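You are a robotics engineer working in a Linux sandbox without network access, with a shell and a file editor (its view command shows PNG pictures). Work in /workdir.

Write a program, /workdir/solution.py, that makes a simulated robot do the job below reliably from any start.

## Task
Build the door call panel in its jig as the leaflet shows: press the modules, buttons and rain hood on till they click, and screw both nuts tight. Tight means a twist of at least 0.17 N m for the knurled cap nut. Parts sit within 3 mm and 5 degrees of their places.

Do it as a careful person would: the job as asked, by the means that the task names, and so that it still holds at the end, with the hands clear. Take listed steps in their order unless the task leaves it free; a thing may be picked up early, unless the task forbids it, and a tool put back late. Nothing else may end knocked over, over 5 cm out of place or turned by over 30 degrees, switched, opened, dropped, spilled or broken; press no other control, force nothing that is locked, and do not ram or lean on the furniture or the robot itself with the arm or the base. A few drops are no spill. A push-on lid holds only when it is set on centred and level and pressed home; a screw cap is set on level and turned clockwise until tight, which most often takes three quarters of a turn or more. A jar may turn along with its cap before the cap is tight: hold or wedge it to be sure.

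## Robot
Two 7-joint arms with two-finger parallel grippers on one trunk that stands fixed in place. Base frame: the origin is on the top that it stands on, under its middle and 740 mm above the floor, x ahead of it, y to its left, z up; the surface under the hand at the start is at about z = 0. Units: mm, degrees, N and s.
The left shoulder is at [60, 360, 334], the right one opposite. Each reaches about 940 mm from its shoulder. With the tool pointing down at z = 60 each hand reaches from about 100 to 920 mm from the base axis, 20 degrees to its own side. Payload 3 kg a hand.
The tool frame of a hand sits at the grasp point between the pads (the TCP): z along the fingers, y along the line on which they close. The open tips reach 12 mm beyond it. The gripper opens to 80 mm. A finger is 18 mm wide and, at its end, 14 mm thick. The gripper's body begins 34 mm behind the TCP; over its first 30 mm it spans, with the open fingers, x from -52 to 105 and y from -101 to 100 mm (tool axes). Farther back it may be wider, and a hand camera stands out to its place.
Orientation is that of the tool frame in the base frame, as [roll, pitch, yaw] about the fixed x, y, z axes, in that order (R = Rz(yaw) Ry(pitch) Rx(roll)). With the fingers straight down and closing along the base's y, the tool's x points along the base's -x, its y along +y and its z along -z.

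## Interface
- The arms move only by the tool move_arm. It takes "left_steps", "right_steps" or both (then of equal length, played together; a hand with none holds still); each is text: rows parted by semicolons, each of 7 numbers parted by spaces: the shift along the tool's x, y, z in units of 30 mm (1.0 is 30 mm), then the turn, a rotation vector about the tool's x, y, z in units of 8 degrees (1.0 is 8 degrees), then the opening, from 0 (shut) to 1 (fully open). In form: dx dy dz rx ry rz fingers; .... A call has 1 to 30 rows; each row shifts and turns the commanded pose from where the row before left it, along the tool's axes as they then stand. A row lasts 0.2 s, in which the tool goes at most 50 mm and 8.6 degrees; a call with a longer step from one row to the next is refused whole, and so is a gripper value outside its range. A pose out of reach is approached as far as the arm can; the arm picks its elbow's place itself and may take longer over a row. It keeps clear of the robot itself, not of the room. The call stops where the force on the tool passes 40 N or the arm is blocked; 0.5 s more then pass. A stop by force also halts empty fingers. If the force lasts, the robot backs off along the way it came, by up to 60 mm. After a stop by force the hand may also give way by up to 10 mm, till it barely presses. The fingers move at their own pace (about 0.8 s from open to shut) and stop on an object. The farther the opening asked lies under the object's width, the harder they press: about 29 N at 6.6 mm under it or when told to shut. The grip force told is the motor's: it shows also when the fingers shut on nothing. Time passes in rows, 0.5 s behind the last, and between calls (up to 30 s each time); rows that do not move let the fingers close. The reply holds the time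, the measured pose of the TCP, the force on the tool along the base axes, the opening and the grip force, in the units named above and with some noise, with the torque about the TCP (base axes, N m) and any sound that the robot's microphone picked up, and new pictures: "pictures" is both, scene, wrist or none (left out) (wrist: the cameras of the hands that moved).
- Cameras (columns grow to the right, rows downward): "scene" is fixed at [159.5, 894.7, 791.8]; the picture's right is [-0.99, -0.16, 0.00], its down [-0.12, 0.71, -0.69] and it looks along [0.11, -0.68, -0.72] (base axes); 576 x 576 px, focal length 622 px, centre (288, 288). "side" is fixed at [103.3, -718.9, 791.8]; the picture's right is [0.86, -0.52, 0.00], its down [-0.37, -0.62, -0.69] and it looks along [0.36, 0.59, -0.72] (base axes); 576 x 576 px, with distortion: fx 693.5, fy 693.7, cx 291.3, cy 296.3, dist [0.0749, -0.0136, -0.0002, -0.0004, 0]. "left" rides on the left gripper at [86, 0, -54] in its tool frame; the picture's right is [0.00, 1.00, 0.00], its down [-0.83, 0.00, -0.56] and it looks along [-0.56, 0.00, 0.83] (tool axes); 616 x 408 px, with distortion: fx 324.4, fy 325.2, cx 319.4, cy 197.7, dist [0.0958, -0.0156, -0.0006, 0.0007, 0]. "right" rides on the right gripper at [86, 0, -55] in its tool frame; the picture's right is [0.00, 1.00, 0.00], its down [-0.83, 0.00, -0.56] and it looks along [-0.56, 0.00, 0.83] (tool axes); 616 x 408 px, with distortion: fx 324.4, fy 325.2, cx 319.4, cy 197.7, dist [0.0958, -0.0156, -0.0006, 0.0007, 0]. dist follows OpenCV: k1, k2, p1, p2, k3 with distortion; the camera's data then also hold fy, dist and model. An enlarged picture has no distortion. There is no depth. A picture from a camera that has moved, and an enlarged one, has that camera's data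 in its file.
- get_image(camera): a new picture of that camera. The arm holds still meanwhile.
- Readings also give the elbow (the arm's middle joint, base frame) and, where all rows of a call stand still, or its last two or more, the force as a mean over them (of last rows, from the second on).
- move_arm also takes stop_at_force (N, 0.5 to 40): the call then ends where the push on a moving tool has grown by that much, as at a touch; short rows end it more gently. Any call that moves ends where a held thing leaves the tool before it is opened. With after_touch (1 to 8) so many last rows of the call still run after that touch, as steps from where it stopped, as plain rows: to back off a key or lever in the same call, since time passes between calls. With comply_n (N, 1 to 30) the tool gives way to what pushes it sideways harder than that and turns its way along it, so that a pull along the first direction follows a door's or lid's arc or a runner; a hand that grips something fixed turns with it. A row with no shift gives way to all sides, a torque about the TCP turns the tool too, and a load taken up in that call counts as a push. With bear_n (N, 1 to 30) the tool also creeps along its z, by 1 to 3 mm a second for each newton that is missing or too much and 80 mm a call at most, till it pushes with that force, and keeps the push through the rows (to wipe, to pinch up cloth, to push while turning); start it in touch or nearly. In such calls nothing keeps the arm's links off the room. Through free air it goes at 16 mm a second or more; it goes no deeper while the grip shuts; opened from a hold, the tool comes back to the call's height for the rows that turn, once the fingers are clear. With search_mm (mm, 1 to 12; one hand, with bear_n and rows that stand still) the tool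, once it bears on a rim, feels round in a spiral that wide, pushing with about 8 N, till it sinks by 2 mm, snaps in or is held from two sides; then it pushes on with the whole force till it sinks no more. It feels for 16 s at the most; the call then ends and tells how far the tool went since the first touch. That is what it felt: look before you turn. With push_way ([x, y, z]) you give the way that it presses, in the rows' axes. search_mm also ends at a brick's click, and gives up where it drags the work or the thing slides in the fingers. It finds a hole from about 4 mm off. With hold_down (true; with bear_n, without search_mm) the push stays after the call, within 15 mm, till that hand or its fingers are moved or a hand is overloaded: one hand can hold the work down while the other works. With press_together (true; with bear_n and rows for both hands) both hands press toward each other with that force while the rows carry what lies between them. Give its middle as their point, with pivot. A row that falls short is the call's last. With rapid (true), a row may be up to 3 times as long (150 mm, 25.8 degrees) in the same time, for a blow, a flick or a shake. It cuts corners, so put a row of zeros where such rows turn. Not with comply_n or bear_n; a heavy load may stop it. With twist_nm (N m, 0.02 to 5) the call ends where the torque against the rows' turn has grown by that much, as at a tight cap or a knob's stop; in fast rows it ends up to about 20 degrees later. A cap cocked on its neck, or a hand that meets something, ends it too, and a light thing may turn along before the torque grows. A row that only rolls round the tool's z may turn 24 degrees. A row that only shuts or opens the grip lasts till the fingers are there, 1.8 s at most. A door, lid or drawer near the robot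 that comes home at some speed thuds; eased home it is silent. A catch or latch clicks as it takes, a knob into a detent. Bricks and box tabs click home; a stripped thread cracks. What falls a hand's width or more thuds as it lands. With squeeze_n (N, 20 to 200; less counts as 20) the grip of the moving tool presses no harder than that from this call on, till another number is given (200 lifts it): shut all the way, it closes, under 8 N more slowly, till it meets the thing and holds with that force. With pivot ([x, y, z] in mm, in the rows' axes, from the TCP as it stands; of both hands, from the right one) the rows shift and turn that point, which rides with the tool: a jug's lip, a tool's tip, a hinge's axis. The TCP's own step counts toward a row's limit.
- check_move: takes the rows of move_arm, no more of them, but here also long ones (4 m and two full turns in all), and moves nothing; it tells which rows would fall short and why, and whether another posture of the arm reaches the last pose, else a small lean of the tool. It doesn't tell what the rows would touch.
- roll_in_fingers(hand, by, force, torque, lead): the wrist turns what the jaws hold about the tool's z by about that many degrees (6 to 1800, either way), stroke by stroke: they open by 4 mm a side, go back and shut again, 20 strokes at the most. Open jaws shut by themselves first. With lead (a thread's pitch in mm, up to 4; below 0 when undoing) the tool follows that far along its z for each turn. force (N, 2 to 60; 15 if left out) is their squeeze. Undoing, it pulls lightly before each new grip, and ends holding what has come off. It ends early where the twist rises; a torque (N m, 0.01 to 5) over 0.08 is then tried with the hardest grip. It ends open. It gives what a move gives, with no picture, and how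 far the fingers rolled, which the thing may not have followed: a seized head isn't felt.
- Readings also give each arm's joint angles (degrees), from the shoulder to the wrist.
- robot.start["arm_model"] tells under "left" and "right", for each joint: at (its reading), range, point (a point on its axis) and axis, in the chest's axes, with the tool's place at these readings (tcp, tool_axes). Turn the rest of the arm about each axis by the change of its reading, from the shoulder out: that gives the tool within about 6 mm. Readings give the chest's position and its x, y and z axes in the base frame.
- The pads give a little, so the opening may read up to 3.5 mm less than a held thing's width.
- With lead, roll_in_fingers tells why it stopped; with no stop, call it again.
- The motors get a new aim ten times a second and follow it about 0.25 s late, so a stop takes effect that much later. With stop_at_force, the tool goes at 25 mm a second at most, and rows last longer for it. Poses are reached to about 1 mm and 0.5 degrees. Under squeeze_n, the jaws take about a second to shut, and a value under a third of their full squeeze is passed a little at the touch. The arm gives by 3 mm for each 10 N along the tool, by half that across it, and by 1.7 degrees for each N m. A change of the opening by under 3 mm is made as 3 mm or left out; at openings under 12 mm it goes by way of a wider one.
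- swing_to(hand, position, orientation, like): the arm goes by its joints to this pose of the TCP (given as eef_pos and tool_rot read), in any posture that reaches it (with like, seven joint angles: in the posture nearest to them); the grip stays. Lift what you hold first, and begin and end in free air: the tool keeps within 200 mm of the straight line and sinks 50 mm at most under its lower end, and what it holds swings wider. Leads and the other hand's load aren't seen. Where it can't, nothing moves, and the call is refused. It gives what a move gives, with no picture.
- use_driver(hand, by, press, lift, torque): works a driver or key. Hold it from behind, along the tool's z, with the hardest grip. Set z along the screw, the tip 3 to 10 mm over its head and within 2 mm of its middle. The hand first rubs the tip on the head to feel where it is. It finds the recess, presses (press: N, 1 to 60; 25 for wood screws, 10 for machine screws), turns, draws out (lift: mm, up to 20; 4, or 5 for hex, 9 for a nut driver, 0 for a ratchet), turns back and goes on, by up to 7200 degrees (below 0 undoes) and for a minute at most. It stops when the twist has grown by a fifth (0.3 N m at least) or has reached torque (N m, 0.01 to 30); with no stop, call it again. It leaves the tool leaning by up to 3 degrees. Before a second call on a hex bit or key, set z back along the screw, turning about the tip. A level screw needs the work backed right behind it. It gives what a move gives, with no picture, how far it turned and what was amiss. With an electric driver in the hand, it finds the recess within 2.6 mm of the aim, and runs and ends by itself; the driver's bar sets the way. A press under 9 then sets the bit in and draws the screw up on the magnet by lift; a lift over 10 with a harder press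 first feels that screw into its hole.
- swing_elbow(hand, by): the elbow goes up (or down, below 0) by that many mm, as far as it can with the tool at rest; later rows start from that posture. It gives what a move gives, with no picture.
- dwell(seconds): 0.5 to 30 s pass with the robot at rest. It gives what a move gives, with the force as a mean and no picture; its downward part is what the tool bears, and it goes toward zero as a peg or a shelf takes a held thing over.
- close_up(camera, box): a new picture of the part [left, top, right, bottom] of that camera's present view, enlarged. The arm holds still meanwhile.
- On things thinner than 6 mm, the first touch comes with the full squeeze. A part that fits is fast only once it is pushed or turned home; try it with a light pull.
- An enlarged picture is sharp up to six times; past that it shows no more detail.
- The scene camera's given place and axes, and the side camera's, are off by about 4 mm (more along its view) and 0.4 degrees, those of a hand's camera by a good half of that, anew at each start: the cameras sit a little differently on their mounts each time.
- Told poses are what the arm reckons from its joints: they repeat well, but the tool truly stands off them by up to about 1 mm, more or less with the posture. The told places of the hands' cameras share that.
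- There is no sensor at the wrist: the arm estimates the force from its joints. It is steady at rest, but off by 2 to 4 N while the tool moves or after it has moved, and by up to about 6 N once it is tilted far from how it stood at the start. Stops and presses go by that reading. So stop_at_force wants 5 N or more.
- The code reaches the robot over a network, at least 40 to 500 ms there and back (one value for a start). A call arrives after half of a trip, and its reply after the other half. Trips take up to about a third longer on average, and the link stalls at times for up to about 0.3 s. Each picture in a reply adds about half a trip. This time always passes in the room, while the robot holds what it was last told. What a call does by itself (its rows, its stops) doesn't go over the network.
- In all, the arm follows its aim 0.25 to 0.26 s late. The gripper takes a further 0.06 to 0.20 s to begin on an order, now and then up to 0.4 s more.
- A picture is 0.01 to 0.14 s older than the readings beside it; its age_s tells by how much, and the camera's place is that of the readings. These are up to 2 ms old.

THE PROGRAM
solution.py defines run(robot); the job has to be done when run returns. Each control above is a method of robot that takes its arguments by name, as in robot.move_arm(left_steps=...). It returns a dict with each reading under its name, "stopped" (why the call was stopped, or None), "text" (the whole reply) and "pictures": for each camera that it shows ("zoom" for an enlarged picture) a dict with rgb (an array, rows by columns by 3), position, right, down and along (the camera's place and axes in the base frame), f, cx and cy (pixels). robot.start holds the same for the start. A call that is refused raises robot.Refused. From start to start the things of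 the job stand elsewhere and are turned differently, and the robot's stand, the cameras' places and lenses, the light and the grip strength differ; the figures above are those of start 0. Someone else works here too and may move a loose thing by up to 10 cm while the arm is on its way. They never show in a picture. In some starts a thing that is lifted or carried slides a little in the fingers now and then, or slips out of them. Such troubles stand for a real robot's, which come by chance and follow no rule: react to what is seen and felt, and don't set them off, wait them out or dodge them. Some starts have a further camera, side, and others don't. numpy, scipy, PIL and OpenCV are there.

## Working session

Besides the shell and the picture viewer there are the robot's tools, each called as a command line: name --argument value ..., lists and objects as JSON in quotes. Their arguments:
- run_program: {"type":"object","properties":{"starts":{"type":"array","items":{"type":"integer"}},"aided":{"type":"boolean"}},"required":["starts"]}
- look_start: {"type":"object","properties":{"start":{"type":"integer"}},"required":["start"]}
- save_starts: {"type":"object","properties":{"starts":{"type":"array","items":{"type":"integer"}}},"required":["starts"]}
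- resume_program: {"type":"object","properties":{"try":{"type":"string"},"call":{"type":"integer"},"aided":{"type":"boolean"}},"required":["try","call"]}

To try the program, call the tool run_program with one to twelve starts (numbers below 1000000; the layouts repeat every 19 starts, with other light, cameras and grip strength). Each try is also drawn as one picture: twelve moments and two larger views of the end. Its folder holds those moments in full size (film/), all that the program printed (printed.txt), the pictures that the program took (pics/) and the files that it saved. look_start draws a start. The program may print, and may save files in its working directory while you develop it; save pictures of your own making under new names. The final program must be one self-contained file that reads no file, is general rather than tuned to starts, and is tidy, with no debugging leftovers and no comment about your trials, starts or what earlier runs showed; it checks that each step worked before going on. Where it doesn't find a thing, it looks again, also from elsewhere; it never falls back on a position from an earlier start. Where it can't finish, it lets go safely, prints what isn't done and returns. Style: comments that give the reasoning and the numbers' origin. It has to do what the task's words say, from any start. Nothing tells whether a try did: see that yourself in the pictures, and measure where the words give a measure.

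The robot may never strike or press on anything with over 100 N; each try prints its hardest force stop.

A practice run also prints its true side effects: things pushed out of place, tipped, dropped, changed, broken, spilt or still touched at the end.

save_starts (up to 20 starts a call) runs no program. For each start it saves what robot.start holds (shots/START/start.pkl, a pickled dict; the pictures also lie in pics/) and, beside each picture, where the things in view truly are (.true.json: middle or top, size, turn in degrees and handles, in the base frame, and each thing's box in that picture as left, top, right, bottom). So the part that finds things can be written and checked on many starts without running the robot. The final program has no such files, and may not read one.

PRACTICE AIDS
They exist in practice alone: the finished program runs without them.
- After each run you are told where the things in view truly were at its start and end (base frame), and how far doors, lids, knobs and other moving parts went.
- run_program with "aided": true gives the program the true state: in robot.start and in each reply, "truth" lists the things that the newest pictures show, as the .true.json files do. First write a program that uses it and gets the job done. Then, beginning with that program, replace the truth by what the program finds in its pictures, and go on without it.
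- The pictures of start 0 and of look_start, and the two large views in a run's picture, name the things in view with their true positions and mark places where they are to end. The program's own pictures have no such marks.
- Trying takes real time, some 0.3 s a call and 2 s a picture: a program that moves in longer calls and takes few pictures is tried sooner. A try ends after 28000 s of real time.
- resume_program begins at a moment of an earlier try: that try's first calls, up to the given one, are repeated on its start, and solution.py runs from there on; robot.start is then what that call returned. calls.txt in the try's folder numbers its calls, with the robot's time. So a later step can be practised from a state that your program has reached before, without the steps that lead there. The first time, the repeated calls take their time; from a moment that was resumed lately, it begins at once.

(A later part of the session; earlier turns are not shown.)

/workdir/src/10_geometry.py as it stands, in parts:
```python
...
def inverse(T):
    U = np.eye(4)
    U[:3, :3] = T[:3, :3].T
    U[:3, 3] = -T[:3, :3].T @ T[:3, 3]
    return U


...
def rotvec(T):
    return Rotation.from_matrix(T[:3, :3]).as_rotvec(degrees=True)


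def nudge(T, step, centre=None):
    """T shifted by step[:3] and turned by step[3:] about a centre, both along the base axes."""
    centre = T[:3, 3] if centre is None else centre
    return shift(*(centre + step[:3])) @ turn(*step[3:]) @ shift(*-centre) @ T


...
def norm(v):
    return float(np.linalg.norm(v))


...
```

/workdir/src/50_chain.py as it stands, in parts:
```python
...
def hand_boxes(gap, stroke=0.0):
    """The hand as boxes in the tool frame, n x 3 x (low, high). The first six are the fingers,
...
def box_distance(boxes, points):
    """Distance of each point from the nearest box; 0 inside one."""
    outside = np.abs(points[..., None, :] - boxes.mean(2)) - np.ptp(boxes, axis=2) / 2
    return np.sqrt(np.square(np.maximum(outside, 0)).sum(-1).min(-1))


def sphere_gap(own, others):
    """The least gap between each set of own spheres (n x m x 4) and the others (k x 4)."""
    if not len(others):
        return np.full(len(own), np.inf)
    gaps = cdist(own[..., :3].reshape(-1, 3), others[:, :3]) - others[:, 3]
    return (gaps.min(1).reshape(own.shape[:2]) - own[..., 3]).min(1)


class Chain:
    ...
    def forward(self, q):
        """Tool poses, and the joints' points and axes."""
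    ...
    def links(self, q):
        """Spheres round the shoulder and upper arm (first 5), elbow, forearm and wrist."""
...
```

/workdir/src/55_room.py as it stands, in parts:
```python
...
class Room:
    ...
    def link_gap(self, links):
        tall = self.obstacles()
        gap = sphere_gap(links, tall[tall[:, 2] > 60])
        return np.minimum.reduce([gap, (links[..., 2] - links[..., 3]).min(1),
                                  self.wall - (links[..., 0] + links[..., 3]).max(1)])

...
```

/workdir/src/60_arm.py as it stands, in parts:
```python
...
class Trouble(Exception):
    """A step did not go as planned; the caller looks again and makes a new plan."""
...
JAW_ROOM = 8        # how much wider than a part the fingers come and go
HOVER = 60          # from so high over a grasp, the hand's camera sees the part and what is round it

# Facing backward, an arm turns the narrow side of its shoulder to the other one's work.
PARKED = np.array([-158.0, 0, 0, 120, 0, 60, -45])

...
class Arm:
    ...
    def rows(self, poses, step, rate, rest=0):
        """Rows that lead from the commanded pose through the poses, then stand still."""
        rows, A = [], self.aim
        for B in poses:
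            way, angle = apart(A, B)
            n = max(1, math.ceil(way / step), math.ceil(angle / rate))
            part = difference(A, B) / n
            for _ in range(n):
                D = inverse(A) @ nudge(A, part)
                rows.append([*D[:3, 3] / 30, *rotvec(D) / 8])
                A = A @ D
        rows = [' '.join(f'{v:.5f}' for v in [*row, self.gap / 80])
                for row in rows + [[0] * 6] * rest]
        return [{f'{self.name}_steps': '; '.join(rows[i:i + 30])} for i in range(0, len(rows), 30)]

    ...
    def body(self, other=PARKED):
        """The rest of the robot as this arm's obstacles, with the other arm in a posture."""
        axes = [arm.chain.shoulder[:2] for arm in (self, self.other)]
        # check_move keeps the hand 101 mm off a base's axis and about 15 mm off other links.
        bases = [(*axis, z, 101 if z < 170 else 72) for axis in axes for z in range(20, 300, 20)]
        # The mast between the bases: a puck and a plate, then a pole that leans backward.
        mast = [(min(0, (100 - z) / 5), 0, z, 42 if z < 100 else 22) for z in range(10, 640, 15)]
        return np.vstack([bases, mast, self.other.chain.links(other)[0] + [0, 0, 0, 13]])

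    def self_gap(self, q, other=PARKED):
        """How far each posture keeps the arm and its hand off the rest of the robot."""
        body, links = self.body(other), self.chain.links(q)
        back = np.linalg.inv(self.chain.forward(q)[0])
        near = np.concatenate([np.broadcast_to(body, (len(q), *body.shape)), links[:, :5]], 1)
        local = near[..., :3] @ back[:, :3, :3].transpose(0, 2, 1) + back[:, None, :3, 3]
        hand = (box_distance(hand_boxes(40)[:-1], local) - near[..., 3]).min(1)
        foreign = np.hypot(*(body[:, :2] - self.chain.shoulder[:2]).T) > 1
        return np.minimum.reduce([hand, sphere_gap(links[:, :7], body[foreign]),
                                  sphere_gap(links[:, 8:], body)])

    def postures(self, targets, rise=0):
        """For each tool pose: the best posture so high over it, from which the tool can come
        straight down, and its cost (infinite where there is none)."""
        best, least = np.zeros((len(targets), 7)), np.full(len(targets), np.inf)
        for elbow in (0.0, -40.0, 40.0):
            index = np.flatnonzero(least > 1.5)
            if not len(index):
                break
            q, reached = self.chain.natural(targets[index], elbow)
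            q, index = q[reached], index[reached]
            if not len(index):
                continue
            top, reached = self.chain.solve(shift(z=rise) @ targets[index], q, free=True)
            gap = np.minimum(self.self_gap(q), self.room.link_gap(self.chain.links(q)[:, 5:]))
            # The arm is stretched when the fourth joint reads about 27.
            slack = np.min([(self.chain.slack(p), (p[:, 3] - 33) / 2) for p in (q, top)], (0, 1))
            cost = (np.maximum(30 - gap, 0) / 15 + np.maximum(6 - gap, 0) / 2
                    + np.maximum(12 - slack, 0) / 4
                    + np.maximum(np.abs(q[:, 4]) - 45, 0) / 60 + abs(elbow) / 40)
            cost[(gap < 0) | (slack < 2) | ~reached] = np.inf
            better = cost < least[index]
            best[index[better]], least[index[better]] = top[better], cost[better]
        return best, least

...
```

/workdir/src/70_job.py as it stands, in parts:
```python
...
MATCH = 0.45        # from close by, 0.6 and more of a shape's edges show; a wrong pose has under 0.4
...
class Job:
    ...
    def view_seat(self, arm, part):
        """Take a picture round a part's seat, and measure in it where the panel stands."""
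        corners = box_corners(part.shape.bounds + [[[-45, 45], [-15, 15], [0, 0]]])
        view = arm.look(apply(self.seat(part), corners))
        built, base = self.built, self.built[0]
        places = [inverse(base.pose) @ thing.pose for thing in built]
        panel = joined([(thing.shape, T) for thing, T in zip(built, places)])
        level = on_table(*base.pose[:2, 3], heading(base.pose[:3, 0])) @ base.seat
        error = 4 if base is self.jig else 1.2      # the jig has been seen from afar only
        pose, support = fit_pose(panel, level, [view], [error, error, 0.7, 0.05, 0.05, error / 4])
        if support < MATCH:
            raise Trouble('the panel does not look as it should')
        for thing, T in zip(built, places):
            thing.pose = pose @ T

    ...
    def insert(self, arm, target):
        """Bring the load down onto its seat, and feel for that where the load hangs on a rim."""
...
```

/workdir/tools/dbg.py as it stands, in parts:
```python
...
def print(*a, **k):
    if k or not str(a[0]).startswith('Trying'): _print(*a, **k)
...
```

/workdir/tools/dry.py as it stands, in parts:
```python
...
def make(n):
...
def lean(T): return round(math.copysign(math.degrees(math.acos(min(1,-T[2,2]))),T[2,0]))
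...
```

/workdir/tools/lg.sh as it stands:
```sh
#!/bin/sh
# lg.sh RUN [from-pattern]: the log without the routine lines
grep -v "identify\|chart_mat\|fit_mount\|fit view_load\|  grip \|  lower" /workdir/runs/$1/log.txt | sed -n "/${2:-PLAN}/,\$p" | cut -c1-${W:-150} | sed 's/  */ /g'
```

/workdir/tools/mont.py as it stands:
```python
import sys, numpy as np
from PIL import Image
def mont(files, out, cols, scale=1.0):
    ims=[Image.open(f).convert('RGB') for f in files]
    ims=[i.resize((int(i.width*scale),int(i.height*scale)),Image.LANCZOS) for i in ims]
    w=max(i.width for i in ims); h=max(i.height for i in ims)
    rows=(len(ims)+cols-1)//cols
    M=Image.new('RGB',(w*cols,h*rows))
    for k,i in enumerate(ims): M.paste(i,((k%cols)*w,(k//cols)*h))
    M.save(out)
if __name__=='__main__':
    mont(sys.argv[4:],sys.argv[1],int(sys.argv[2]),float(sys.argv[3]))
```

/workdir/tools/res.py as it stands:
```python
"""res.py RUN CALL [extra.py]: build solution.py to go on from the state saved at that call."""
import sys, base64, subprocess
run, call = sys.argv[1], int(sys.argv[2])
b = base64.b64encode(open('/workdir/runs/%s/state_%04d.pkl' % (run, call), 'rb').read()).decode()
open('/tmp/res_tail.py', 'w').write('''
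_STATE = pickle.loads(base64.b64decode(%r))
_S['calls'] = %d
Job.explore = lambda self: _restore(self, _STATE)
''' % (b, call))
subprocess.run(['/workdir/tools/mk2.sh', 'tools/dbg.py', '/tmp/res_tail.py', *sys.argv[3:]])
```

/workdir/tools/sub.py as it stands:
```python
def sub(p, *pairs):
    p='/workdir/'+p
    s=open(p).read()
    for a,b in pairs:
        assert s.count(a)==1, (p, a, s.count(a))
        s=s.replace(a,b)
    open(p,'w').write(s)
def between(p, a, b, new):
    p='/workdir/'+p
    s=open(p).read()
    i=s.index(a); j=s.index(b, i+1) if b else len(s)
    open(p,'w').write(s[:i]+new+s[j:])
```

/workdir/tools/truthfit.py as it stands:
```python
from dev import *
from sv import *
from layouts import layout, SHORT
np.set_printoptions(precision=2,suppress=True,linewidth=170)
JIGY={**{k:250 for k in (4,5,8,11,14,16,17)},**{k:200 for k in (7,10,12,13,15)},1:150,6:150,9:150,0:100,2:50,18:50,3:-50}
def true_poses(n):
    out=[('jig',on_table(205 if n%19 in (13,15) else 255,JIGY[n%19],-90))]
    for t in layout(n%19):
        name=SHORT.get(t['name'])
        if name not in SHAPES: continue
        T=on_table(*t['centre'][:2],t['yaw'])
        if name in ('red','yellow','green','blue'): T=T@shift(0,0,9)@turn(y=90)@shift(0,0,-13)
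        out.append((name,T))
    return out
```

```bash
cd /workdir/tools; cat > /tmp/e.py <<'EOF'
from sub import *
sub('src/60_arm.py', ("""                D = inverse(A) @ nudge(A, part)
                rows.append([*D[:3, 3] / 30, *rotvec(D) / 8])
                A = A @ D
""", """                D, A = inverse(A) @ nudge(A, part), nudge(A, part)
                rows.append([*D[:3, 3] / 30, *rotvec(D) / 8])
"""))
EOF
python3 - < /tmp/e.py; cd ..; ls runs/033_start18/state_* | tail -3; sed -n '730,740p' runs/033_start18/calls.txt | cut -c1-200;  tail -12 runs/033_start18/log.txt | cut -c1-220; W=170 tools/lg.sh 033_start1008 | grep -v "truth\|fit take" | cut -c1-150 | grep "PLAN\|HIGH\|TROUBLE\|random\|REFUSED\|fit view_seat"
```

```text
runs/033_start18/state_0648.pkl
runs/033_start18/state_0699.pkl
runs/033_start18/state_0736.pkl
730 1210.5 s move_arm
731 1211.7 s dwell
732 1211.9 s close_up
733 1213.2 s move_arm
734 1214.7 s move_arm
735 1215.9 s dwell
736 1216.2 s close_up
737 1226.3 s move_arm
738 1228.4 s swing_to
739 1230.8 s swing_to
740 1233.1 s swing_to
 732 1211.7   fit view_load fascia sup 0.77 by [0.04 -0.11 -0.20 -0.06 -0.23 0.24] 
 732 1211.7   down fascia mean [-0.19 -0.07 -0.32] max 0.6
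 736 1215.9   fit check_seat fascia sup 0.75 by [0.12 0.44 -0.13 0.02 -0.18 -0.15] 256.3 48.9 26.6 0.2 0.0 -90.2
 736 1215.9   truth panel fascia [256.0, 49.0, 36.0] -90.0 0 mine [256.23 48.51 36.44] -90.1
 736 1215.9 PLAN nut cpu 50 right cost 6.6 w 23 lean 15/15 G 1.6 2.7 17.8 -180.0 -15.0 -120.0 -> seat
 757 1263.0   fit view_seat panel sup 0.72 by [-0.49 -0.42 0.49 0.01 0.00 0.06] 255.7 48.1 10.5 -0.0 0.0 -90.0
 767 1277.6   fit take nut sup 0.69 by [1.28 -0.22 -0.05 -0.00 0.00 0.92] 278.3 -226.1 -0.0 -0.0 0.0 -13.7
 771 1284.6     grip r z 17.8 F [1.1, -1.0, -0.5] M [0.19, 0.12, 0.2] o 22.7 38.1 
 780 1298.8   fit view_load nut sup 0.69 by [-0.52 -0.14 0.84 -0.02 -1.13 -0.00] 
 783 1305.8   lower 4.71
 785 1307.0   fit view_load nut sup 0.71 by [-0.15 0.04 0.01 -0.12 -0.57 -0.02] 
 785 1307.0   HIGH nut mean [0.35 1.23 4.65] max 4.8
 67 99.0 PLAN backplate cpu 11 right cost 1.1 w 48 lean 0/0 G -40.0 0.0 16.0 180.0 0.0 0.0 -> seat
 75 109.7 fit view_seat panel sup 0.88 by [1.31 -0.29 -0.90 -0.01 0.01 0.11] 255.4 150.1 -0.9 -0.0 -0.0 -90.0
 97 139.6 HIGH backplate mean [0.42 -0.16 5.14] max 5.7
 104 152.5 PLAN board cpu 12 left cost 7.1 w 12 lean 30/30 G -29.5 8.3 23.5 -180.0 -30.0 -90.0 -> seat
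 126 189.4 fit view_seat panel sup 0.77 by [0.26 -1.22 0.19 -0.01 0.00 -0.16] 255.9 149.3 10.2 -0.0 -0.0 -90.4
 159 237.3 PLAN camera cpu 13 right cost 2.0 w 30 lean -15/-15 G -3.1 0.0 23.5 180.0 15.0 180.0 -> seat
 180 275.0 fit view_seat panel sup 0.69 by [-0.24 -0.60 -0.15 -0.02 -0.00 0.16] 255.7 148.7 9.9 0.0 -0.0 -90.2
 186 284.4 REFUSED swing_to it found no way there; nothing moved [ -2. 16. 57. 166. -62. -1. -7.] from [ 28. 15. 37. 153. -13. 5. -32.] other [-110. -
 186 284.4 random_route right 8 [ 28. 15. 37. 153. -13. 5. -32.] [ -2. 16. 57. 166. -62. -1. -7.] [ 3. 13.]
 193 293.7 REFUSED swing_to it found no way there; nothing moved [ -2. 16. 57. 166. -62. -1. -7.] from [ -7. 9. 49. 140. -56. -15. -32.] other [-110. 
 193 293.7 random_route right 6 [ -7. 9. 49. 140. -56. -15. -32.] [ -2. 16. 57. 166. -62. -1. -7.] [ 3. 13.]
 198 298.8 REFUSED swing_to it found no way there; nothing moved [ -2. 16. 57. 166. -62. -1. -7.] from [ -9. 22. 63. 160. -30. -20. 13.] other [-110. 
 198 298.8 TROUBLE the right arm has no clear way
 210 315.5 PLAN camera cpu 15 right cost 2.4 w 30 lean -15/-15 G -3.1 0.0 23.5 180.0 15.0 180.0 -> seat
 221 331.3 fit view_seat panel sup 0.69 by [0.21 0.35 -0.01 -0.02 -0.00 0.06] 255.9 149.0 10.0 0.0 -0.0 -90.2
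 248 373.2 HIGH camera mean [0.29 -0.19 7.09] max 7.1
 248 373.2 TROUBLE the camera does not go onto its seat
 263 399.2 PLAN camera cpu 17 right cost 3.5 w 30 lean 15/15 G 3.1 0.0 23.5 180.0 -15.0 180.0 -> seat
 272 413.4 fit view_seat panel sup 0.73 by [-0.22 0.04 0.03 -0.00 -0.00 -0.04] 255.7 149.1 10.0 0.0 -0.0 -90.2
 278 424.3 REFUSED swing_to it found no way there; nothing moved [ -2. 16. 58. 166. -59. -1. -189.] from [ 24. 20. 40. 143. -33. 21. -136.] other [-11
 278 424.3 random_route right 6 [ 24. 20. 40. 143. -33. 21. -136.] [ -2. 16. 58. 166. -59. -1. -189.] [ 3. 13.]
 283 429.2 REFUSED swing_to it found no way there; nothing moved [ -2. 16. 58. 166. -59. -1. -189.] from [ 15. 2. 38. 148. -46. -18. -180.] other [-11
 283 429.2 random_route right 9 [ 15. 2. 38. 148. -46. -18. -180.] [ -2. 16. 58. 166. -59. -1. -189.] [ 3. 13.]
 288 436.8 REFUSED swing_to it found no way there; nothing moved [ -2. 16. 58. 166. -59. -1. -189.] from [ 8. 13. 53. 157. -57. 0. -156.] other [-110
 288 436.8 TROUBLE the right arm has no clear way
 299 453.1 PLAN camera cpu 19 right cost 4.8 w 30 lean 0/0 G -0.0 0.0 21.5 180.0 0.0 180.0 -> seat
 309 470.5 fit view_seat panel sup 0.62 by [0.10 0.04 -0.06 -0.01 -0.00 0.04] 255.8 149.1 9.9 0.0 -0.0 -90.2
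 318 484.5 TROUBLE the camera is not where it was
 330 500.7 PLAN camera cpu 21 right cost 1.9 w 30 lean 0/0 G -0.0 0.0 21.5 180.0 0.0 0.0 -> seat
 340 518.2 fit view_seat panel sup 0.63 by [-0.13 0.18 0.02 -0.01 0.00 -0.01] 255.6 149.3 10.0 -0.0 -0.0 -90.2
 367 559.0 HIGH camera mean [0.39 -0.10 7.34] max 7.4
 367 559.0 TROUBLE the camera does not go onto its seat
 382 582.7 PLAN camera cpu 22 right cost 3.9 w 30 lean 0/0 G -0.0 0.0 21.5 180.0 0.0 180.0 -> seat
 391 596.5 fit view_seat panel sup 0.73 by [0.16 -0.43 0.20 0.00 -0.00 0.03] 255.8 148.9 10.2 0.0 0.0 -90.1
 422 642.0 PLAN speaker cpu 24 right cost 0.4 w 30 lean 0/0 G -0.0 0.0 21.5 180.0 0.0 0.0 -> seat
 430 652.9 fit view_seat panel sup 0.72 by [0.45 1.54 0.53 0.00 0.00 0.01] 256.2 150.4 10.5 -0.0 0.0 -90.1
 456 696.3 HIGH speaker mean [0.29 -0.08 4.75] max 4.8
 464 717.8 PLAN red cpu 30 left cost 8.1 w 30 lean 0/0 G -7.0 0.0 11.7 180.0 -90.0 0.0 -> 420.8 -93.8 9.0 150.0 90.0 0.0
 509 802.6 PLAN red cpu 33 left cost 5.5 w 30 lean 45/-30 G -9.0 0.0 17.7 180.0 45.0 180.0 -> 430.0 -100.0 0.0 0.0 0.0 150.0
 540 854.0 PLAN red cpu 35 right cost 0.4 w 30 lean 0/0 G -0.0 0.0 21.5 180.0 0.0 0.0 -> seat
 564 894.0 fit view_seat panel sup 0.62 by [-1.10 -0.04 0.50 0.01 -0.01 0.34] 255.1 150.4 10.5 0.0 0.0 -89.8
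 589 932.3 HIGH red mean [-0.24 0.66 4.94] max 5.0
 597 948.6 PLAN yellow cpu 42 left cost 8.3 w 30 lean 0/0 G -7.0 0.0 11.7 -0.0 90.0 0.0 -> 400.8 -73.8 9.0 150.0 90.0 0.0
 634 1020.2 PLAN yellow cpu 46 left cost 5.7 w 30 lean 45/-30 G -9.0 0.0 17.7 180.0 45.0 180.0 -> 410.0 -80.0 0.0 0.0 0.0 150.0
 663 1065.5 PLAN yellow cpu 47 right cost 0.5 w 30 lean 0/0 G -0.0 0.0 21.5 180.0 0.0 0.0 -> seat
 687 1108.3 fit view_seat panel sup 0.54 by [1.43 -1.89 0.08 -0.00 0.02 -0.17] 256.6 148.5 10.1 -0.0 -0.0 -90.0
 712 1145.4 HIGH yellow mean [-0.08 0.67 5.42] max 5.5
 720 1158.4 PLAN green cpu 51 right cost 5.0 w 30 lean -30/45 G -9.0 0.0 16.9 180.0 -60.0 0.0 -> 510.0 -340.0 0.0 0.0 0.0 150.0
 749 1209.3 PLAN green cpu 53 right cost 0.5 w 30 lean 0/0 G -0.0 0.0 21.5 180.0 0.0 180.0 -> seat
 759 1223.6 fit view_seat panel sup 0.53 by [0.57 -0.77 1.50 -0.01 -0.00 -0.01] 257.1 147.7 11.5 0.0 -0.0 -90.0
 790 1271.6 TROUBLE the green is not fast yet
 790 1271.6 PLAN green cpu 54 left cost 1.4 w 30 lean 15/15 G -3.1 0.0 23.5 180.0 -15.0 0.0 -> seat
 817 1315.4 PLAN blue cpu 58 left cost 5.8 w 30 lean -30/45 G -9.0 0.0 16.9 180.0 -60.0 0.0 -> 390.0 -100.0 0.0 0.0 0.0 90.0
 844 1362.2 PLAN blue cpu 60 left cost 1.2 w 30 lean 15/15 G -3.1 0.0 23.5 180.0 -15.0 0.0 -> seat
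 854 1374.9 fit view_seat panel sup 0.48 by [-0.09 0.74 0.46 -0.00 0.01 -0.42] 257.1 148.5 10.5 -0.0 -0.0 -90.4
 878 1407.4 HIGH blue mean [-0.27 -0.52 4.47] max 4.6
 886 1423.3 PLAN reader cpu 62 left cost 0.6 w 30 lean 0/0 G -0.0 0.0 21.5 180.0 0.0 0.0 -> seat
 894 1432.7 fit view_seat panel sup 0.50 by [-0.12 1.08 -0.76 0.03 0.01 0.11] 256.9 149.5 9.2 -0.0 0.0 -90.3
 919 1469.4 HIGH reader mean [0.33 -0.02 6.38] max 6.5
 927 1480.3 PLAN fascia cpu 63 right cost 1.0 w 48 lean -15/-15 G -2.6 0.0 19.5 180.0 15.0 180.0 -> seat
 946 1518.2 fit view_seat panel sup 0.62 by [-0.42 -0.45 0.51 0.00 0.01 0.40] 256.5 149.1 10.5 -0.0 0.0 -89.9
 977 1565.4 PLAN nut cpu 65 right cost 3.7 w 23 lean -15/-15 G -2.7 1.6 17.8 -180.0 15.0 150.0 -> seat
 985 1577.0 fit view_seat panel sup 0.64 by [1.23 0.43 1.16 0.01 -0.01 -0.15] 257.7 149.5 11.2 0.0 0.0 -90.0
1011 1615.7 HIGH nut mean [-0.96 -0.41 4.94] max 5.1
```

```bash
cd /workdir/runs/033_start1008; sed -n '/^ 309/,/^ 330/p;/^ 759/,/^ 817/p' log.txt | cut -c1-200; ls o0318* o0854* o0687* o0894*; python3 ../../tools/mont.py /tmp/m.png 2 1 o0318*.jpg o0854*.jpg o0687*.jpg o0894*.jpg
```

```text
 309  470.5   fit view_seat panel sup 0.62 by [0.10 0.04 -0.06 -0.01 -0.00 0.04] 255.8 149.1 9.9 0.0 -0.0 -90.2
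 318  484.5   fit take camera sup 0.04 by [1.69 -1.81 -0.03 0.00 -0.00 -0.47] 120.8 -27.3 0.0 0.0 -0.0 122.4
 318  484.5 TROUBLE the camera is not where it was
 330  500.7   identify 49 0.69 camera 144.9 39.7 0.1 -0.0 0.0 31.9 | 0.43 hood
 759 1223.6   fit view_seat panel sup 0.53 by [0.57 -0.77 1.50 -0.01 -0.00 -0.01] 257.1 147.7 11.5 0.0 -0.0 -90.0
 767 1236.0   fit take green sup 0.78 by [3.25 -1.95 0.24 -0.01 -0.02 -0.04] 513.2 -341.9 0.2 0.0 0.0 150.0
 771 1243.1     grip r z 21.2 F [-0.1, 0.2, 1.2] M [-0.18, -0.13, 0.09] o 29.0 42.2 
 780 1256.1   fit view_load green sup 0.70 by [0.71 -0.09 -0.99 0.09 0.35 -0.10] 
 783 1263.5   lower 3.37
 785 1264.8   fit view_load green sup 0.69 by [-0.02 -0.04 -0.02 0.10 -0.15 0.02] 
 785 1264.8   down green mean [-0.39 1.06 3.40] max 3.4
 786 1267.7     press r z 46.8 F [0.4, 0.2, 1.7] M [-0.18, -0.02, -0.02] o 29.0 42.3 STOP
 790 1271.6   fit check_seat green sup 0.76 by [0.07 0.04 0.62 -0.52 -0.08 0.39] 257.2 112.3 23.7 -0.1 0.5 90.4
 790 1271.6   truth green flat button [257.0, 113.0, 36.0] -89.0 0 mine [257.17 112.21 35.61] 90.0
 790 1271.6 TROUBLE the green is not fast yet
 790 1271.6 PLAN green cpu 54 left cost 1.4 w 30 lean 15/15 G -3.1 0.0 23.5 180.0 -15.0 0.0 -> seat
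 808 1302.3   fit take green sup 0.63 by [0.13 0.81 0.26 -0.00 -0.00 0.28] 257.3 113.0 23.4 -0.0 0.0 90.3
 812 1309.3     grip l z 47.2 F [3.0, -0.5, 3.4] M [0.0, 0.46, 0.33] o 29.0 42.1 
 813 1311.6     press l z 45.8 F [-0.5, -1.0, 3.1] M [0.11, 0.17, 0.08] o 29.0 42.3 STOP heard: snap
 817 1315.4   fit check_seat green sup 0.68 by [-0.21 0.08 -0.19 -0.22 -0.25 0.13] 257.1 113.1 23.2 -0.3 0.2 90.4
o0318_take_camera.jpg
o0687_view_seat_panel.jpg
o0854_view_seat_panel.jpg
o0894_view_seat_panel.jpg
```

View /tmp/m.png

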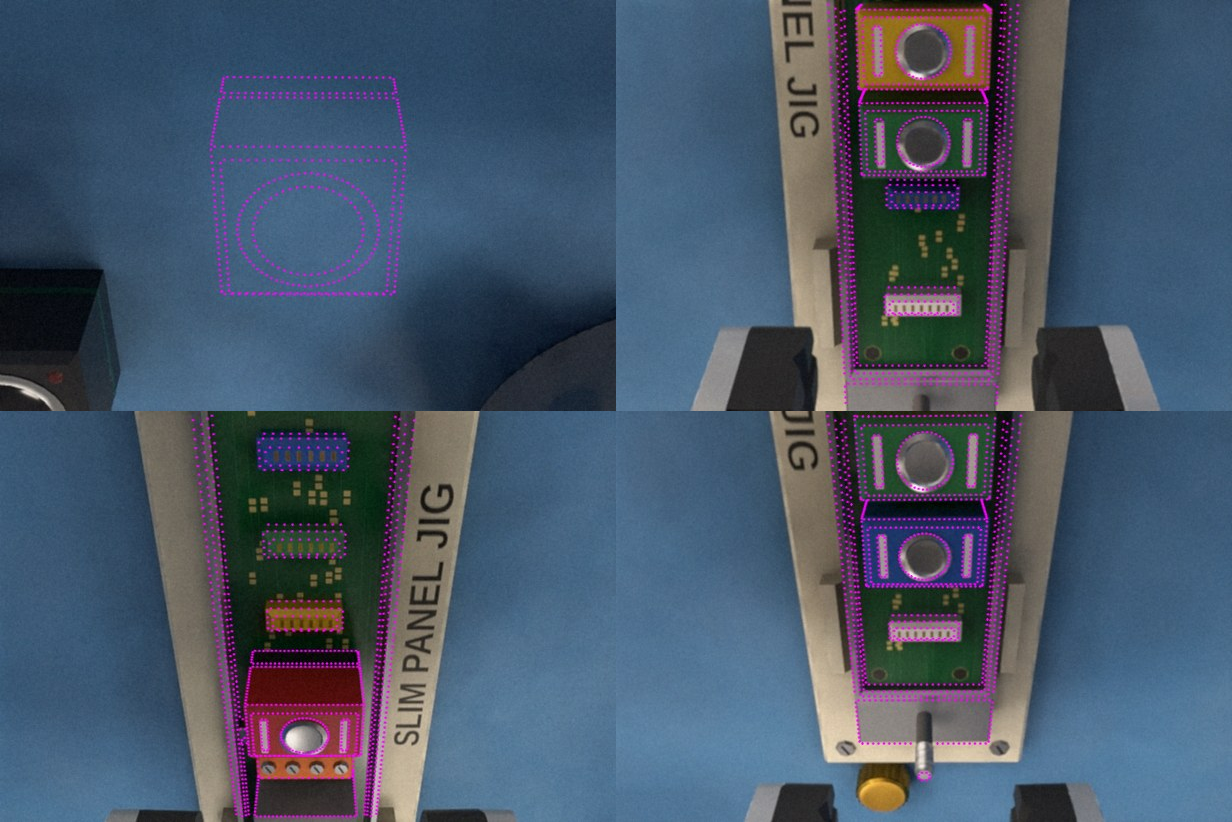

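```bash
cd /workdir/tools; cat > /tmp/t.py <<'EOF'
import sys; sys.path.insert(0,'/workdir/tools')
from dry import *
r,job=make(1); L,R=job.arms
print(R.chain.low,R.chain.high)
for q in ([-2,16,57,166,-62,-1,-7],[-9,22,63,160,-30,-20,13],[69,4,8,160,-43,40,-202],[45,3,-1,160,11,61,4]):
    q=np.array([q],float); T=R.chain.forward(q)[0][0]; l=R.chain.links(q)[0]
    print(T[:3,3],lean(T),'gap',R.self_gap(q), 'own wrist-shoulder', (cdist(l[8:,:3],l[:5,:3])-l[8:,3:]-l[:5,3]).round())
    print(l.round())
EOF
python3 /tmp/t.py | head -48; grep -h "REFUSED" ../runs/0*/log.txt | cut -c1-220 | head -3
```

```text
[-164.  -99. -164.    6. -164.  -33. -209.] [164.  99. 164. 174. 164. 179. 119.]
[125.6 -27.1  83.8] -15 gap [45.9] own wrist-shoulder [[140.   8.  52.  81. 134.]
 [167.  29. 121. 174. 237.]
 [217.  89. 163. 204. 257.]
 [270. 122. 196. 224. 267.]
 [280. 134. 218. 254. 302.]
 [313. 173. 264. 308. 361.]]
[[  57. -438.  334.   54.]
 [  63. -282.  334.   54.]
 [  82. -361.  410.   62.]
 [ 103. -361.  486.   62.]
 [ 125. -362.  562.   62.]
 [ 232. -324.  614.   62.]
 [ 153. -267.  637.   62.]
 [ 192. -237.  479.   62.]
 [ 137. -220.  372.   42.]
 [ 117. -186.  263.   48.]
 [ 191. -150.  260.   55.]
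 [ 159.  -80.  312.   49.]
 [ 152.  -69.  267.   52.]
 [ 144.  -56.  209.   44.]]
[218.4  76.5 162.7] -40 gap [123.9] own wrist-shoulder [[197.  55. 103. 120. 160.]
 [239.  87. 174. 213. 265.]
 [254. 116. 190. 223. 269.]
 [308. 165. 222. 236. 266.]
 [330. 184. 252. 272. 306.]
 [375. 228. 305. 332. 370.]]
[[  48. -437.  334.   54.]
 [  72. -283.  334.   54.]
 [  89. -365.  407.   62.]
 [ 118. -369.  480.   62.]
 [ 148. -374.  554.   62.]
 [ 260. -340.  596.   62.]
 [ 185. -282.  630.   62.]
 [ 220. -235.  475.   62.]
 [ 159. -171.  385.   42.]
 [ 136. -111.  286.   48.]
 [ 215. -122.  269.   55.]
 [ 238.  -74.  345.   49.]
 [ 234.  -44.  309.   52.]
 [ 229.   -6.  263.   44.]]
[169.3 -74.4  76.8] -30 gap [12.4] own wrist-shoulder [[149.  99.  91. 110. 153.]
 [185. 129. 162. 203. 257.]
 [203. 182. 190. 223. 269.]
 [295. 250. 271. 300. 341.]
 [283. 246. 271. 308. 355.]
 [287. 262. 291. 336. 390.]]
[[ 133. -388.  334.   54.]
 186  284.4 REFUSED swing_to it found no way there; nothing moved [ -2.  16.  57. 166. -62.  -1.  -7.] from [ 28.  15.  37. 153. -13.   5. -32.] other [-110.   -0.  -48.  120.    0.   60.  -45.]
 193  293.7 REFUSED swing_to it found no way there; nothing moved [ -2.  16.  57. 166. -62.  -1.  -7.] from [ -7.   9.  49. 140. -56. -15. -32.] other [-110.   -0.  -48.  120.    0.   60.  -45.]
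 198  298.8 REFUSED swing_to it found no way there; nothing moved [ -2.  16.  57. 166. -62.  -1.  -7.] from [ -9.  22.  63. 160. -30. -20.  13.] other [-110.   -0.  -48.  120.    0.   60.  -45.]
```

```bash
cd /workdir/tools; cat > /tmp/e.py <<'EOF'
from sub import *
between('src/60_arm.py', '    def self_gap(self', '    def postures(', '''    def self_gap(self, q, other=PARKED):
        """How far each posture keeps the arm and its hand off the rest of the robot."""
        body, links = self.body(other), self.chain.links(q)
        back = np.linalg.inv(self.chain.forward(q)[0])
        near = np.concatenate([np.broadcast_to(body, (len(q), *body.shape)), links[:, :5]], 1)
        local = near[..., :3] @ back[:, :3, :3].transpose(0, 2, 1) + back[:, None, :3, 3]
        hand = (box_distance(hand_boxes(40)[:-1], local) - near[..., 3]).min(1)
        foreign = np.hypot(*(body[:, :2] - self.chain.shoulder[:2]).T) > 1
        forearm, shoulder = links[:, 8:, None], links[:, None, :2]
        folded = np.linalg.norm((forearm - shoulder)[..., :3], axis=3) - (forearm + shoulder)[..., 3]
        return np.minimum.reduce([hand, sphere_gap(links[:, :7], body[foreign]),
                                  sphere_gap(links[:, 8:], body), folded.min((1, 2)) - LINK_ROOM])

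''')
sub('src/60_arm.py', ("self.other.chain.links(other)[0] + [0, 0, 0, 13]])", "self.other.chain.links(other)[0] + [0, 0, 0, LINK_ROOM]])"),
 ("        # check_move keeps the hand 101 mm off a base's axis and about 15 mm off other links.\n", "        # check_move keeps the hand 101 mm off a base's axis.\n"),
 ("HOVER = 60 ", "LINK_ROOM = 13      # what check_move keeps free between the robot's links\nHOVER = 60 "),
 ("PARKED = np.array([-158.0, 0, 0, 120, 0, 60, -45])", "PARKED = np.array([-158.0, 12, 0, 108, 0, 60, -45])"),
 ("            gap = np.minimum(self.self_gap(q), self.room.link_gap(self.chain.links(q)[:, 5:]))\n",
  "            gap = np.min([self.self_gap(q), self.self_gap(top),\n                          self.room.link_gap(self.chain.links(q)[:, 5:])], 0)\n"))
sub('src/70_job.py', ("""        if support < MATCH:
            raise Trouble('the panel does not look as it should')""", """        if support < 0.7 * MATCH:       # many of the panel's edges lie in its own shade
            raise Trouble('the panel does not look as it should')"""))
EOF
python3 - < /tmp/e.py; cd ..; python3 tools/res.py 033_start18 736; sed -n '176,200p' runs/033_start1008/calls.txt | tr '\n' ';'; head -3 runs/033_start18/calls.txt
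```

```text
176 271.8 s swing_to;177 273.6 s swing_to;178 273.8 s check_move;179 275.0 s dwell;180 275.3 s close_up;181 276.9 s swing_to;182 279.1 s swing_to;183 281.2 s swing_to;184 282.8 s swing_to;185 284.4 s swing_to;186 286.9 s swing_to;187 288.5 s swing_to;188 290.2 s swing_to;189 291.1 s swing_to;190 292.0 s swing_to;191 293.7 s swing_to;192 296.0 s swing_to;193 296.9 s swing_to;194 297.8 s swing_to;195 298.8 s swing_to;196 300.5 s swing_to;197 302.7 s swing_to;198 304.8 s swing_to;199 306.4 s swing_to;200 308.2 s swing_to;1 1.5 s move_arm
2 3.0 s move_arm
3 5.0 s swing_to
```

resume_program --try "033_start18" --call 736 --aided true

```text
start 18: the program ran to its end; ended at 2849 s after 906 calls; force stops 1, the hardest at 57 N; side effects: none; picture: runs/034_start18/film.png
truly, at the start (base frame, mm): panel backplate middle [345.0, 41.0, 21.0], turned -96.0 degrees; long bus board middle [322.0, 329.0, 9.0], turned -51.0 degrees; panel fascia middle [456.0, 91.0, 10.0], turned -89.0 degrees; camera module middle [460.0, -260.0, 13.0], turned 108.0 degrees; speaker module middle [363.0, -207.0, 13.0], turned 60.0 degrees; red flat button middle [487.0, -194.0, 9.0], turned -22.0 degrees; yellow flat button middle [432.0, -330.0, 9.0], turned 47.0 degrees; green flat button middle [173.0, -79.0, 9.0], turned 138.0 degrees; blue flat button middle [431.0, -190.0, 9.0], turned 97.0 degrees; reader module middle [489.0, -110.0, 13.0], turned 141.0 degrees; knurled cap nut middle [279.0, -226.0, 7.0], turned -1.0 degrees; knurled cap nut middle [359.0, -431.0, 7.0], turned 85.0 degrees; rain hood middle [70.0, -211.0, 17.0], turned 42.0 degrees; leaflet middle [666.0, 24.0, 133.0], turned -93.0 degrees; sealed screw tub middle [696.0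, -450.0, 32.0], turned -86.0 degrees
truly, at the end (base frame, mm): panel backplate middle [255.0, 50.0, 31.0], turned -90.0 degrees; long bus board middle [255.0, 50.0, 29.0], turned -90.0 degrees; panel fascia middle [256.0, 50.0, 36.0], turned -90.0 degrees; camera module middle [256.0, 148.0, 35.0], turned -90.0 degrees; speaker module middle [256.0, 110.0, 35.0], turned -90.0 degrees; red flat button middle [255.0, 58.0, 35.0], turned 89.0 degrees; yellow flat button middle [255.0, 36.0, 35.0], turned -90.0 degrees; green flat button middle [255.0, 14.0, 35.0], turned 90.0 degrees; blue flat button middle [255.0, -8.0, 35.0], turned -91.0 degrees; reader module middle [255.0, -43.0, 35.0], turned -90.0 degrees; knurled cap nut middle [256.0, 179.0, 52.0], turned -142.0 degrees; knurled cap nut middle [255.0, -79.0, 53.0], turned 105.0 degrees; rain hood middle [70.0, -211.0, 17.0], turned 42.0 degrees
solution.py:1939: UserWarning: Gimbal lock detected. Setting third angle to zero since it is not possible to uniquely determine all angles.
  r = old(*a, **k); after(r, *a, **k); return r
Giving up: the nut could not be fitted.
Not done: nut, hood.
```

```bash
cd /workdir; ls runs | tail -3; sed 's/  */ /g' runs/034_start18/log.txt | cut -c1-230 | head -120
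```

```text
033_start1008
033_start18
034_start18
 736 0.0 PLAN nut cpu 12 left cost 7.4 w 23 lean 0/0 G 0.0 -0.0 16.0 180.0 0.0 120.0 -> 410.0 -120.0 0.0 0.0 0.0 -150.0
 745 1238.2 fit take nut sup 0.67 by [1.55 -0.19 0.01 -0.00 0.00 1.45] 278.6 -226.1 0.0 -0.0 0.0 -13.2
 749 1245.2 grip l z 15.7 F [0.7, -0.8, 1.3] M [0.05, 0.11, -0.06] o 22.2 37.9 
 754 1252.8 fit view_load nut sup 0.72 by [-1.35 0.03 0.83 -0.08 -1.22 0.00] 
 757 1260.8 lower -1.15
 759 1263.9 PLAN nut cpu 14 right cost 2.7 w 23 lean 0/0 G -0.0 -0.0 16.0 180.0 0.0 60.0 -> seat
 785 1312.1 fit view_seat panel sup 0.66 by [-0.14 -0.66 0.38 0.00 -0.00 0.16] 256.1 47.8 10.4 0.0 0.0 -89.9
 789 1316.0 fit take nut sup 0.61 by [1.57 -0.95 -0.15 0.00 -0.00 -0.04] 411.6 -121.0 -0.1 -0.0 0.0 -150.0
 793 1323.0 grip r z 16.2 F [0.6, -0.2, -0.4] M [0.13, 0.0, 0.31] o 22.9 37.9 
 799 1329.8 fit view_load nut sup 0.63 by [-1.03 -0.11 1.17 -0.12 -1.10 -0.01] 
 802 1337.2 lower 5.63
 804 1338.5 fit view_load nut sup 0.67 by [-0.50 0.01 0.21 -0.14 -1.08 -0.00] 
 804 1338.5 HIGH nut mean [0.36 0.40 5.41] max 5.7
 922 1607.2 screw r z 67.2 F [0.0, 0.2, -1.4] M [0.06, -0.13, 0.09] o 21.6 38.5 STOP stopped in row 29 (right hand): the torque grew by the amount asked; the commanded pose is now the measured one
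 930 1621.3 screw r z 61.5 F [0.0, -0.5, -0.5] M [0.09, -0.01, -0.05] o 22.2 37.8 STOP stopped in row 4 (right hand): the torque grew by the amount asked; the commanded pose is now the measured one
 934 1625.1 fit check_seat nut sup 0.64 by [-0.14 0.38 0.04 -0.90 0.79 0.23] 255.8 177.7 45.9 0.4 -1.1 -149.7
 934 1625.1 truth knurled cap nut [256.0, 179.0, 52.0] -143.0 0 mine [255.92 177.34 52.38] -149.9
 934 1625.1 PLAN nut cpu 17 right cost 3.7 w 23 lean 15/15 G 3.2 0.0 17.8 180.0 -15.0 180.0 -> seat
 940 1631.9 fit view_seat panel sup 0.75 by [-0.87 1.92 0.34 -0.01 0.00 -0.07] 255.2 49.8 10.3 -0.0 -0.0 -90.0
 947 1640.8 fit take nut sup 0.75 by [0.90 0.03 0.01 0.00 0.00 1.02] 358.5 -430.2 -0.1 0.0 -0.0 1.5
 951 1647.8 grip r z 18.0 F [1.5, -0.1, -0.4] M [0.12, 0.17, 0.23] o 22.7 38.4 
 959 1657.2 fit view_load nut sup 0.69 by [-1.07 -0.04 0.71 -0.04 -0.51 -0.01] 
 962 1664.2 lower 5.61
 964 1665.4 fit view_load nut sup 0.69 by [-0.83 -0.08 0.19 -0.09 -0.22 -0.03] 
 964 1665.4 HIGH nut mean [0.35 0.71 5.19] max 5.3
1072 1914.6 grip r z 73.3 F [0.3, 0.0, 1.2] M [-0.07, 0.01, 0.06] o 0.0 0.0 STOP stopped in row 1 (right hand): the force on the tool passed its limit at 57 N (the readings are from after the stop); the commande
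1076 1918.7 fit check_seat nut sup 0.66 by [-0.87 0.64 -0.05 -0.34 0.62 -0.27] 254.4 -79.1 45.8 0.6 0.4 89.7
1076 1918.7 truth knurled cap nut [255.0, -79.0, 53.0] 105.0 0 mine [255.24 -79.73 52.36] 90.0
1076 1918.7 TROUBLE the nut is not fast yet
1083 1926.5 identify 49 0.38 hood 10.9 -41.6 -0.0 0.0 -0.0 0.6 | 0.37 nut
1085 1928.4 identify 49 0.36 nut 21.5 67.9 11.5 176.3 90.0 45.2 | 0.35 hood
1090 1933.4 identify 49 0.38 nut 12.9 -44.6 11.4 -179.4 90.0 75.5 | 0.38 hood
1092 1935.4 identify 49 0.42 nut 23.8 42.3 11.5 -179.3 90.0 -127.0 | 0.27 hood
1094 1937.3 identify 49 0.47 nut 4.8 77.7 11.5 -174.9 90.0 55.3 | 0.25 hood
1094 1937.3 PLAN nut cpu 33 right cost 18.0 w 23 lean 45/45 G -7.8 0.0 -1.8 0.0 -45.0 180.0 -> 396.5 60.0 11.5 -180.0 90.0 0.0
1097 1953.0 REFUSED swing_to it found no way there; nothing moved [ 88. 28. -1. 121. 27. 71. 19.] from [ 63. 4. 6. 131. 5. 76. -8.] other [-152. 12. -6. 108. 2. 60. -46.]
1097 1953.0 random_route right 12 [ 63. 4. 6. 131. 5. 76. -8.] [ 88. 28. -1. 121. 27. 71. 19.] [ 3. 13.]
1103 1962.5 REFUSED swing_to it found no way there; nothing moved [ 86. 25. 1. 120. 23. 76. 30.] from [ 71. 17. 0. 110. 27. 81. 58.] other [-152. 12. -6. 108. 2. 60. -46.]
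1103 1962.5 random_route right 9 [ 71. 17. 0. 110. 27. 81. 58.] [ 88. 28. -1. 121. 27. 71. 19.] [ 3. 13.]
1111 1972.3 REFUSED swing_to it found no way there; nothing moved [ 88. 28. -1. 121. 27. 71. 19.] from [ 77. 14. -3. 125. 38. 70. -11.] other [-152. 12. -6. 108. 2. 60. -46.]
1111 1972.3 TROUBLE the right arm has no clear way
1131 2008.6 identify 63 0.38 nut -6.7 49.6 11.5 -177.5 90.0 -82.6 | 0.36 hood
1133 2010.5 identify 49 0.38 nut 18.5 -41.9 11.5 173.9 90.0 118.5 | 0.31 hood
1154 2050.3 identify 49 0.36 hood 12.0 -45.4 -0.1 0.0 0.0 0.5 | 0.35 nut
1156 2052.3 identify 49 0.39 nut -1.0 50.8 11.5 1.6 90.0 75.4 | 0.36 hood
1175 2087.8 identify 49 0.34 nut -16.9 277.0 11.5 176.6 90.0 78.9 | 0.27 hood
1177 2089.7 identify 56 0.40 hood 15.4 36.3 -0.1 -0.0 -0.0 -57.0 | 0.39 nut
1179 2091.6 identify 63 0.41 hood 53.9 -69.7 -0.0 0.0 -0.0 -17.5 | 0.39 nut
1211 2142.1 fit chart_mat leaflet sup 0.88 by [-6.54 0.36 2.82 0.05 0.06 0.95] 663.5 25.4 2.8 -0.1 0.0 -93.0
1217 2147.3 identify 49 0.36 nut -8.0 -51.5 11.5 -1.8 90.0 -86.4 | 0.34 hood
1219 2149.3 identify 49 0.34 hood 18.2 66.5 -0.0 -0.0 -0.0 164.7 | 0.30 nut
1240 2185.1 identify 49 0.47 nut 29.1 -98.1 11.5 5.3 90.0 -25.6 | 0.35 hood
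1240 2185.1 PLAN nut cpu 42 left cost 10.2 w 23 lean -30/45 G -10.2 0.0 11.9 180.0 -60.0 0.0 -> 210.0 -220.0 0.0 0.0 0.0 180.0
1248 2199.0 fit take nut sup 0.01 by [-0.09 0.45 0.00 -0.00 -0.00 -2.59] 29.0 -97.7 11.5 4.6 90.0 -28.9
1248 2199.0 TROUBLE the nut is not where it was
1269 2237.9 identify 49 0.40 nut -11.4 -49.7 11.5 179.5 90.0 77.9 | 0.39 hood
1271 2239.9 identify 49 0.44 nut 23.8 60.0 11.5 8.3 90.0 -120.7 | 0.32 hood
1271 2239.9 PLAN nut cpu 52 right cost 21.7 w 23 lean 45/45 G -7.8 0.0 -1.8 0.0 -45.0 180.0 -> 396.5 60.0 11.5 -180.0 90.0 0.0
1279 2257.7 TROUBLE the right arm cannot reach down there
1301 2299.1 identify 56 0.38 hood 23.3 23.2 -0.1 -0.0 -0.0 1.0 | 0.37 nut
1303 2301.1 identify 49 0.35 nut 19.0 -63.4 11.5 -179.9 90.0 120.7 | 0.33 hood
1305 2303.1 identify 49 0.24 nut -10.7 -285.2 11.5 -174.8 90.0 174.8 | 0.18 hood
1326 2342.4 identify 49 0.38 hood 14.2 -23.7 0.0 0.0 0.0 -0.5 | 0.37 nut
1328 2344.3 identify 49 0.36 nut 6.2 78.0 11.5 0.2 90.0 -115.0 | 0.31 hood
1348 2382.2 identify 49 0.41 hood 21.4 33.4 -0.1 -0.0 0.0 20.8 | 0.37 nut
1350 2384.3 identify 49 0.35 nut -24.0 277.7 11.5 -180.0 90.0 83.1 | 0.28 hood
1352 2386.2 identify 49 0.46 nut 44.8 -67.6 11.5 178.9 90.0 146.8 | 0.39 hood
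1352 2386.2 PLAN nut cpu 61 left cost 9.6 w 23 lean 45/-30 G -7.8 0.0 13.8 180.0 45.0 180.0 -> 110.0 -80.0 0.0 0.0 0.0 120.0
1358 2397.9 fit take nut sup 0.01 by [0.30 -0.62 -0.00 -0.00 -0.00 0.72] 45.1 -68.3 11.5 3.5 90.0 -27.9
1358 2397.9 TROUBLE the nut is not where it was
1378 2436.1 identify 49 0.39 hood 13.2 -45.2 0.0 0.0 0.0 -89.7 | 0.35 nut
1380 2438.1 identify 49 0.35 nut 27.4 66.4 11.5 172.5 90.0 38.8 | 0.35 hood
1385 2443.8 identify 49 0.42 nut -21.9 -47.4 11.5 178.7 90.0 66.5 | 0.38 hood
1387 2445.8 identify 49 0.42 nut 59.5 31.9 11.5 0.8 90.0 -150.1 | 0.27 hood
1389 2447.6 identify 49 0.30 nut 12.2 73.9 11.5 9.1 90.0 -122.7 | 0.20 hood
1395 2454.1 identify 130 0.39 nut 35.7 -25.5 11.5 7.7 90.0 -21.1 | 0.38 hood
1397 2456.1 identify 49 0.35 hood 14.1 47.9 0.0 0.0 0.0 90.2 | 0.32 nut
1438 2526.1 fit chart_mat leaflet sup 0.80 by [-5.74 0.42 2.22 0.12 0.05 1.04] 664.3 25.4 2.2 -0.1 0.1 -93.0
1444 2531.4 identify 49 0.35 nut -3.4 71.8 11.5 -3.9 90.0 -118.8 | 0.34 hood
1446 2533.3 identify 49 0.36 hood 9.7 -56.1 -0.0 0.0 0.0 1.0 | 0.36 nut
1467 2569.8 identify 49 0.45 nut 28.4 -98.9 11.5 5.2 90.0 -25.8 | 0.35 hood
1467 2569.8 PLAN nut cpu 70 left cost 12.2 w 23 lean -30/45 G -10.2 0.0 11.9 180.0 -60.0 0.0 -> 210.0 -220.0 0.0 0.0 0.0 180.0
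1475 2583.7 fit take nut sup 0.01 by [0.95 -1.04 -0.08 0.00 0.00 -0.14] 29.3 -100.0 11.4 5.7 90.0 -25.4
1475 2583.7 TROUBLE the nut is not where it was
1495 2620.9 identify 49 0.42 nut -15.5 -49.2 11.5 179.3 90.0 77.2 | 0.38 hood
1497 2622.8 identify 49 0.42 nut 25.8 58.5 11.5 7.3 90.0 -122.0 | 0.34 hood
1502 2627.8 identify 49 0.39 hood 8.0 -29.8 -0.0 -0.0 -0.0 -114.1 | 0.38 nut
1508 2634.3 identify 63 0.41 nut 26.8 -24.3 11.5 171.5 90.0 97.7 | 0.36 hood
1510 2636.4 identify 49 0.36 hood 13.7 54.1 -0.0 -0.0 0.0 168.0 | 0.32 nut
1551 2706.4 fit chart_mat leaflet sup 0.84 by [-1.18 0.15 2.78 -0.10 0.09 0.91] 663.8 25.1 2.8 -0.1 -0.1 -93.1
1557 2711.8 identify 49 0.42 nut 1.8 -51.0 11.5 -169.4 90.0 107.3 | 0.35 hood
1559 2713.7 identify 49 0.35 hood 17.5 66.3 0.0 -0.0 -0.0 164.2 | 0.31 nut
1580 2749.5 identify 49 0.40 nut 25.6 -104.9 11.5 -1.9 90.0 -27.5 | 0.34 hood
1612 2801.6 fit chart_mat leaflet sup 0.67 by [-0.16 0.76 0.61 0.18 0.05 -0.57] 669.8 25.8 0.6 -0.1 0.2 -92.6
1616 2805.1 identify 70 0.42 hood 568.5 -152.4 -0.0 0.0 -0.0 91.0 | 0.32 nut
1618 2807.2 identify 49 0.34 nut 719.8 -257.1 11.5 179.6 90.0 -101.2 | 0.34 hood
1620 2809.2 identify 49 0.40 nut 9.6 -42.5 11.5 -179.0 90.0 83.5 | 0.39 hood
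1622 2811.2 identify 49 0.43 nut 3.7 81.8 11.5 0.8 90.0 -122.2 | 0.33 hood
1622 2811.2 PLAN nut cpu 91 right cost 17.7 w 23 lean -30/-30 G -8.5 0.0 1.1 0.0 60.0 0.0 -> 396.5 60.0 11.5 -180.0 90.0 0.0
1625 2829.3 REFUSED swing_to it found no way there; nothing moved [ 44. 31. 47. 130. -7. 54. -140.] from [ 41. 5. 24. 122. -12. 79. -96.] other [-154. 12. -5. 108. 1. 60. -46.]
1625 2829.3 random_route right 7 [ 41. 5. 24. 122. -12. 79. -96.] [ 44. 31. 47. 130. -7. 54. -140.] [ 3. 13.]
1631 2837.6 REFUSED swing_to it found no way there; nothing moved [ 44. 31. 47. 130. -7. 54. -140.] from [ 31. 15. 42. 132. 8. 59. -99.] other [-154. 12. -5. 108. 1. 60. -46.]
1631 2837.6 random_route right 10 [ 31. 15. 42. 132. 8. 59. -99.] [ 44. 31. 47. 130. -7. 54. -140.] [ 3. 13.]
1640 2848.7 REFUSED swing_to it found no way there; nothing moved [ 44. 31. 47. 130. -7. 54. -140.] from [ 31. 9. 48. 139. -7. 58. -163.] other [-154. 12. -5. 108. 1. 60. -46.]
1640 2848.7 TROUBLE the right arm has no clear way
1640 2848.7 TROUBLE the nut could not be fitted
1640 2848.7 END cpu 91
```

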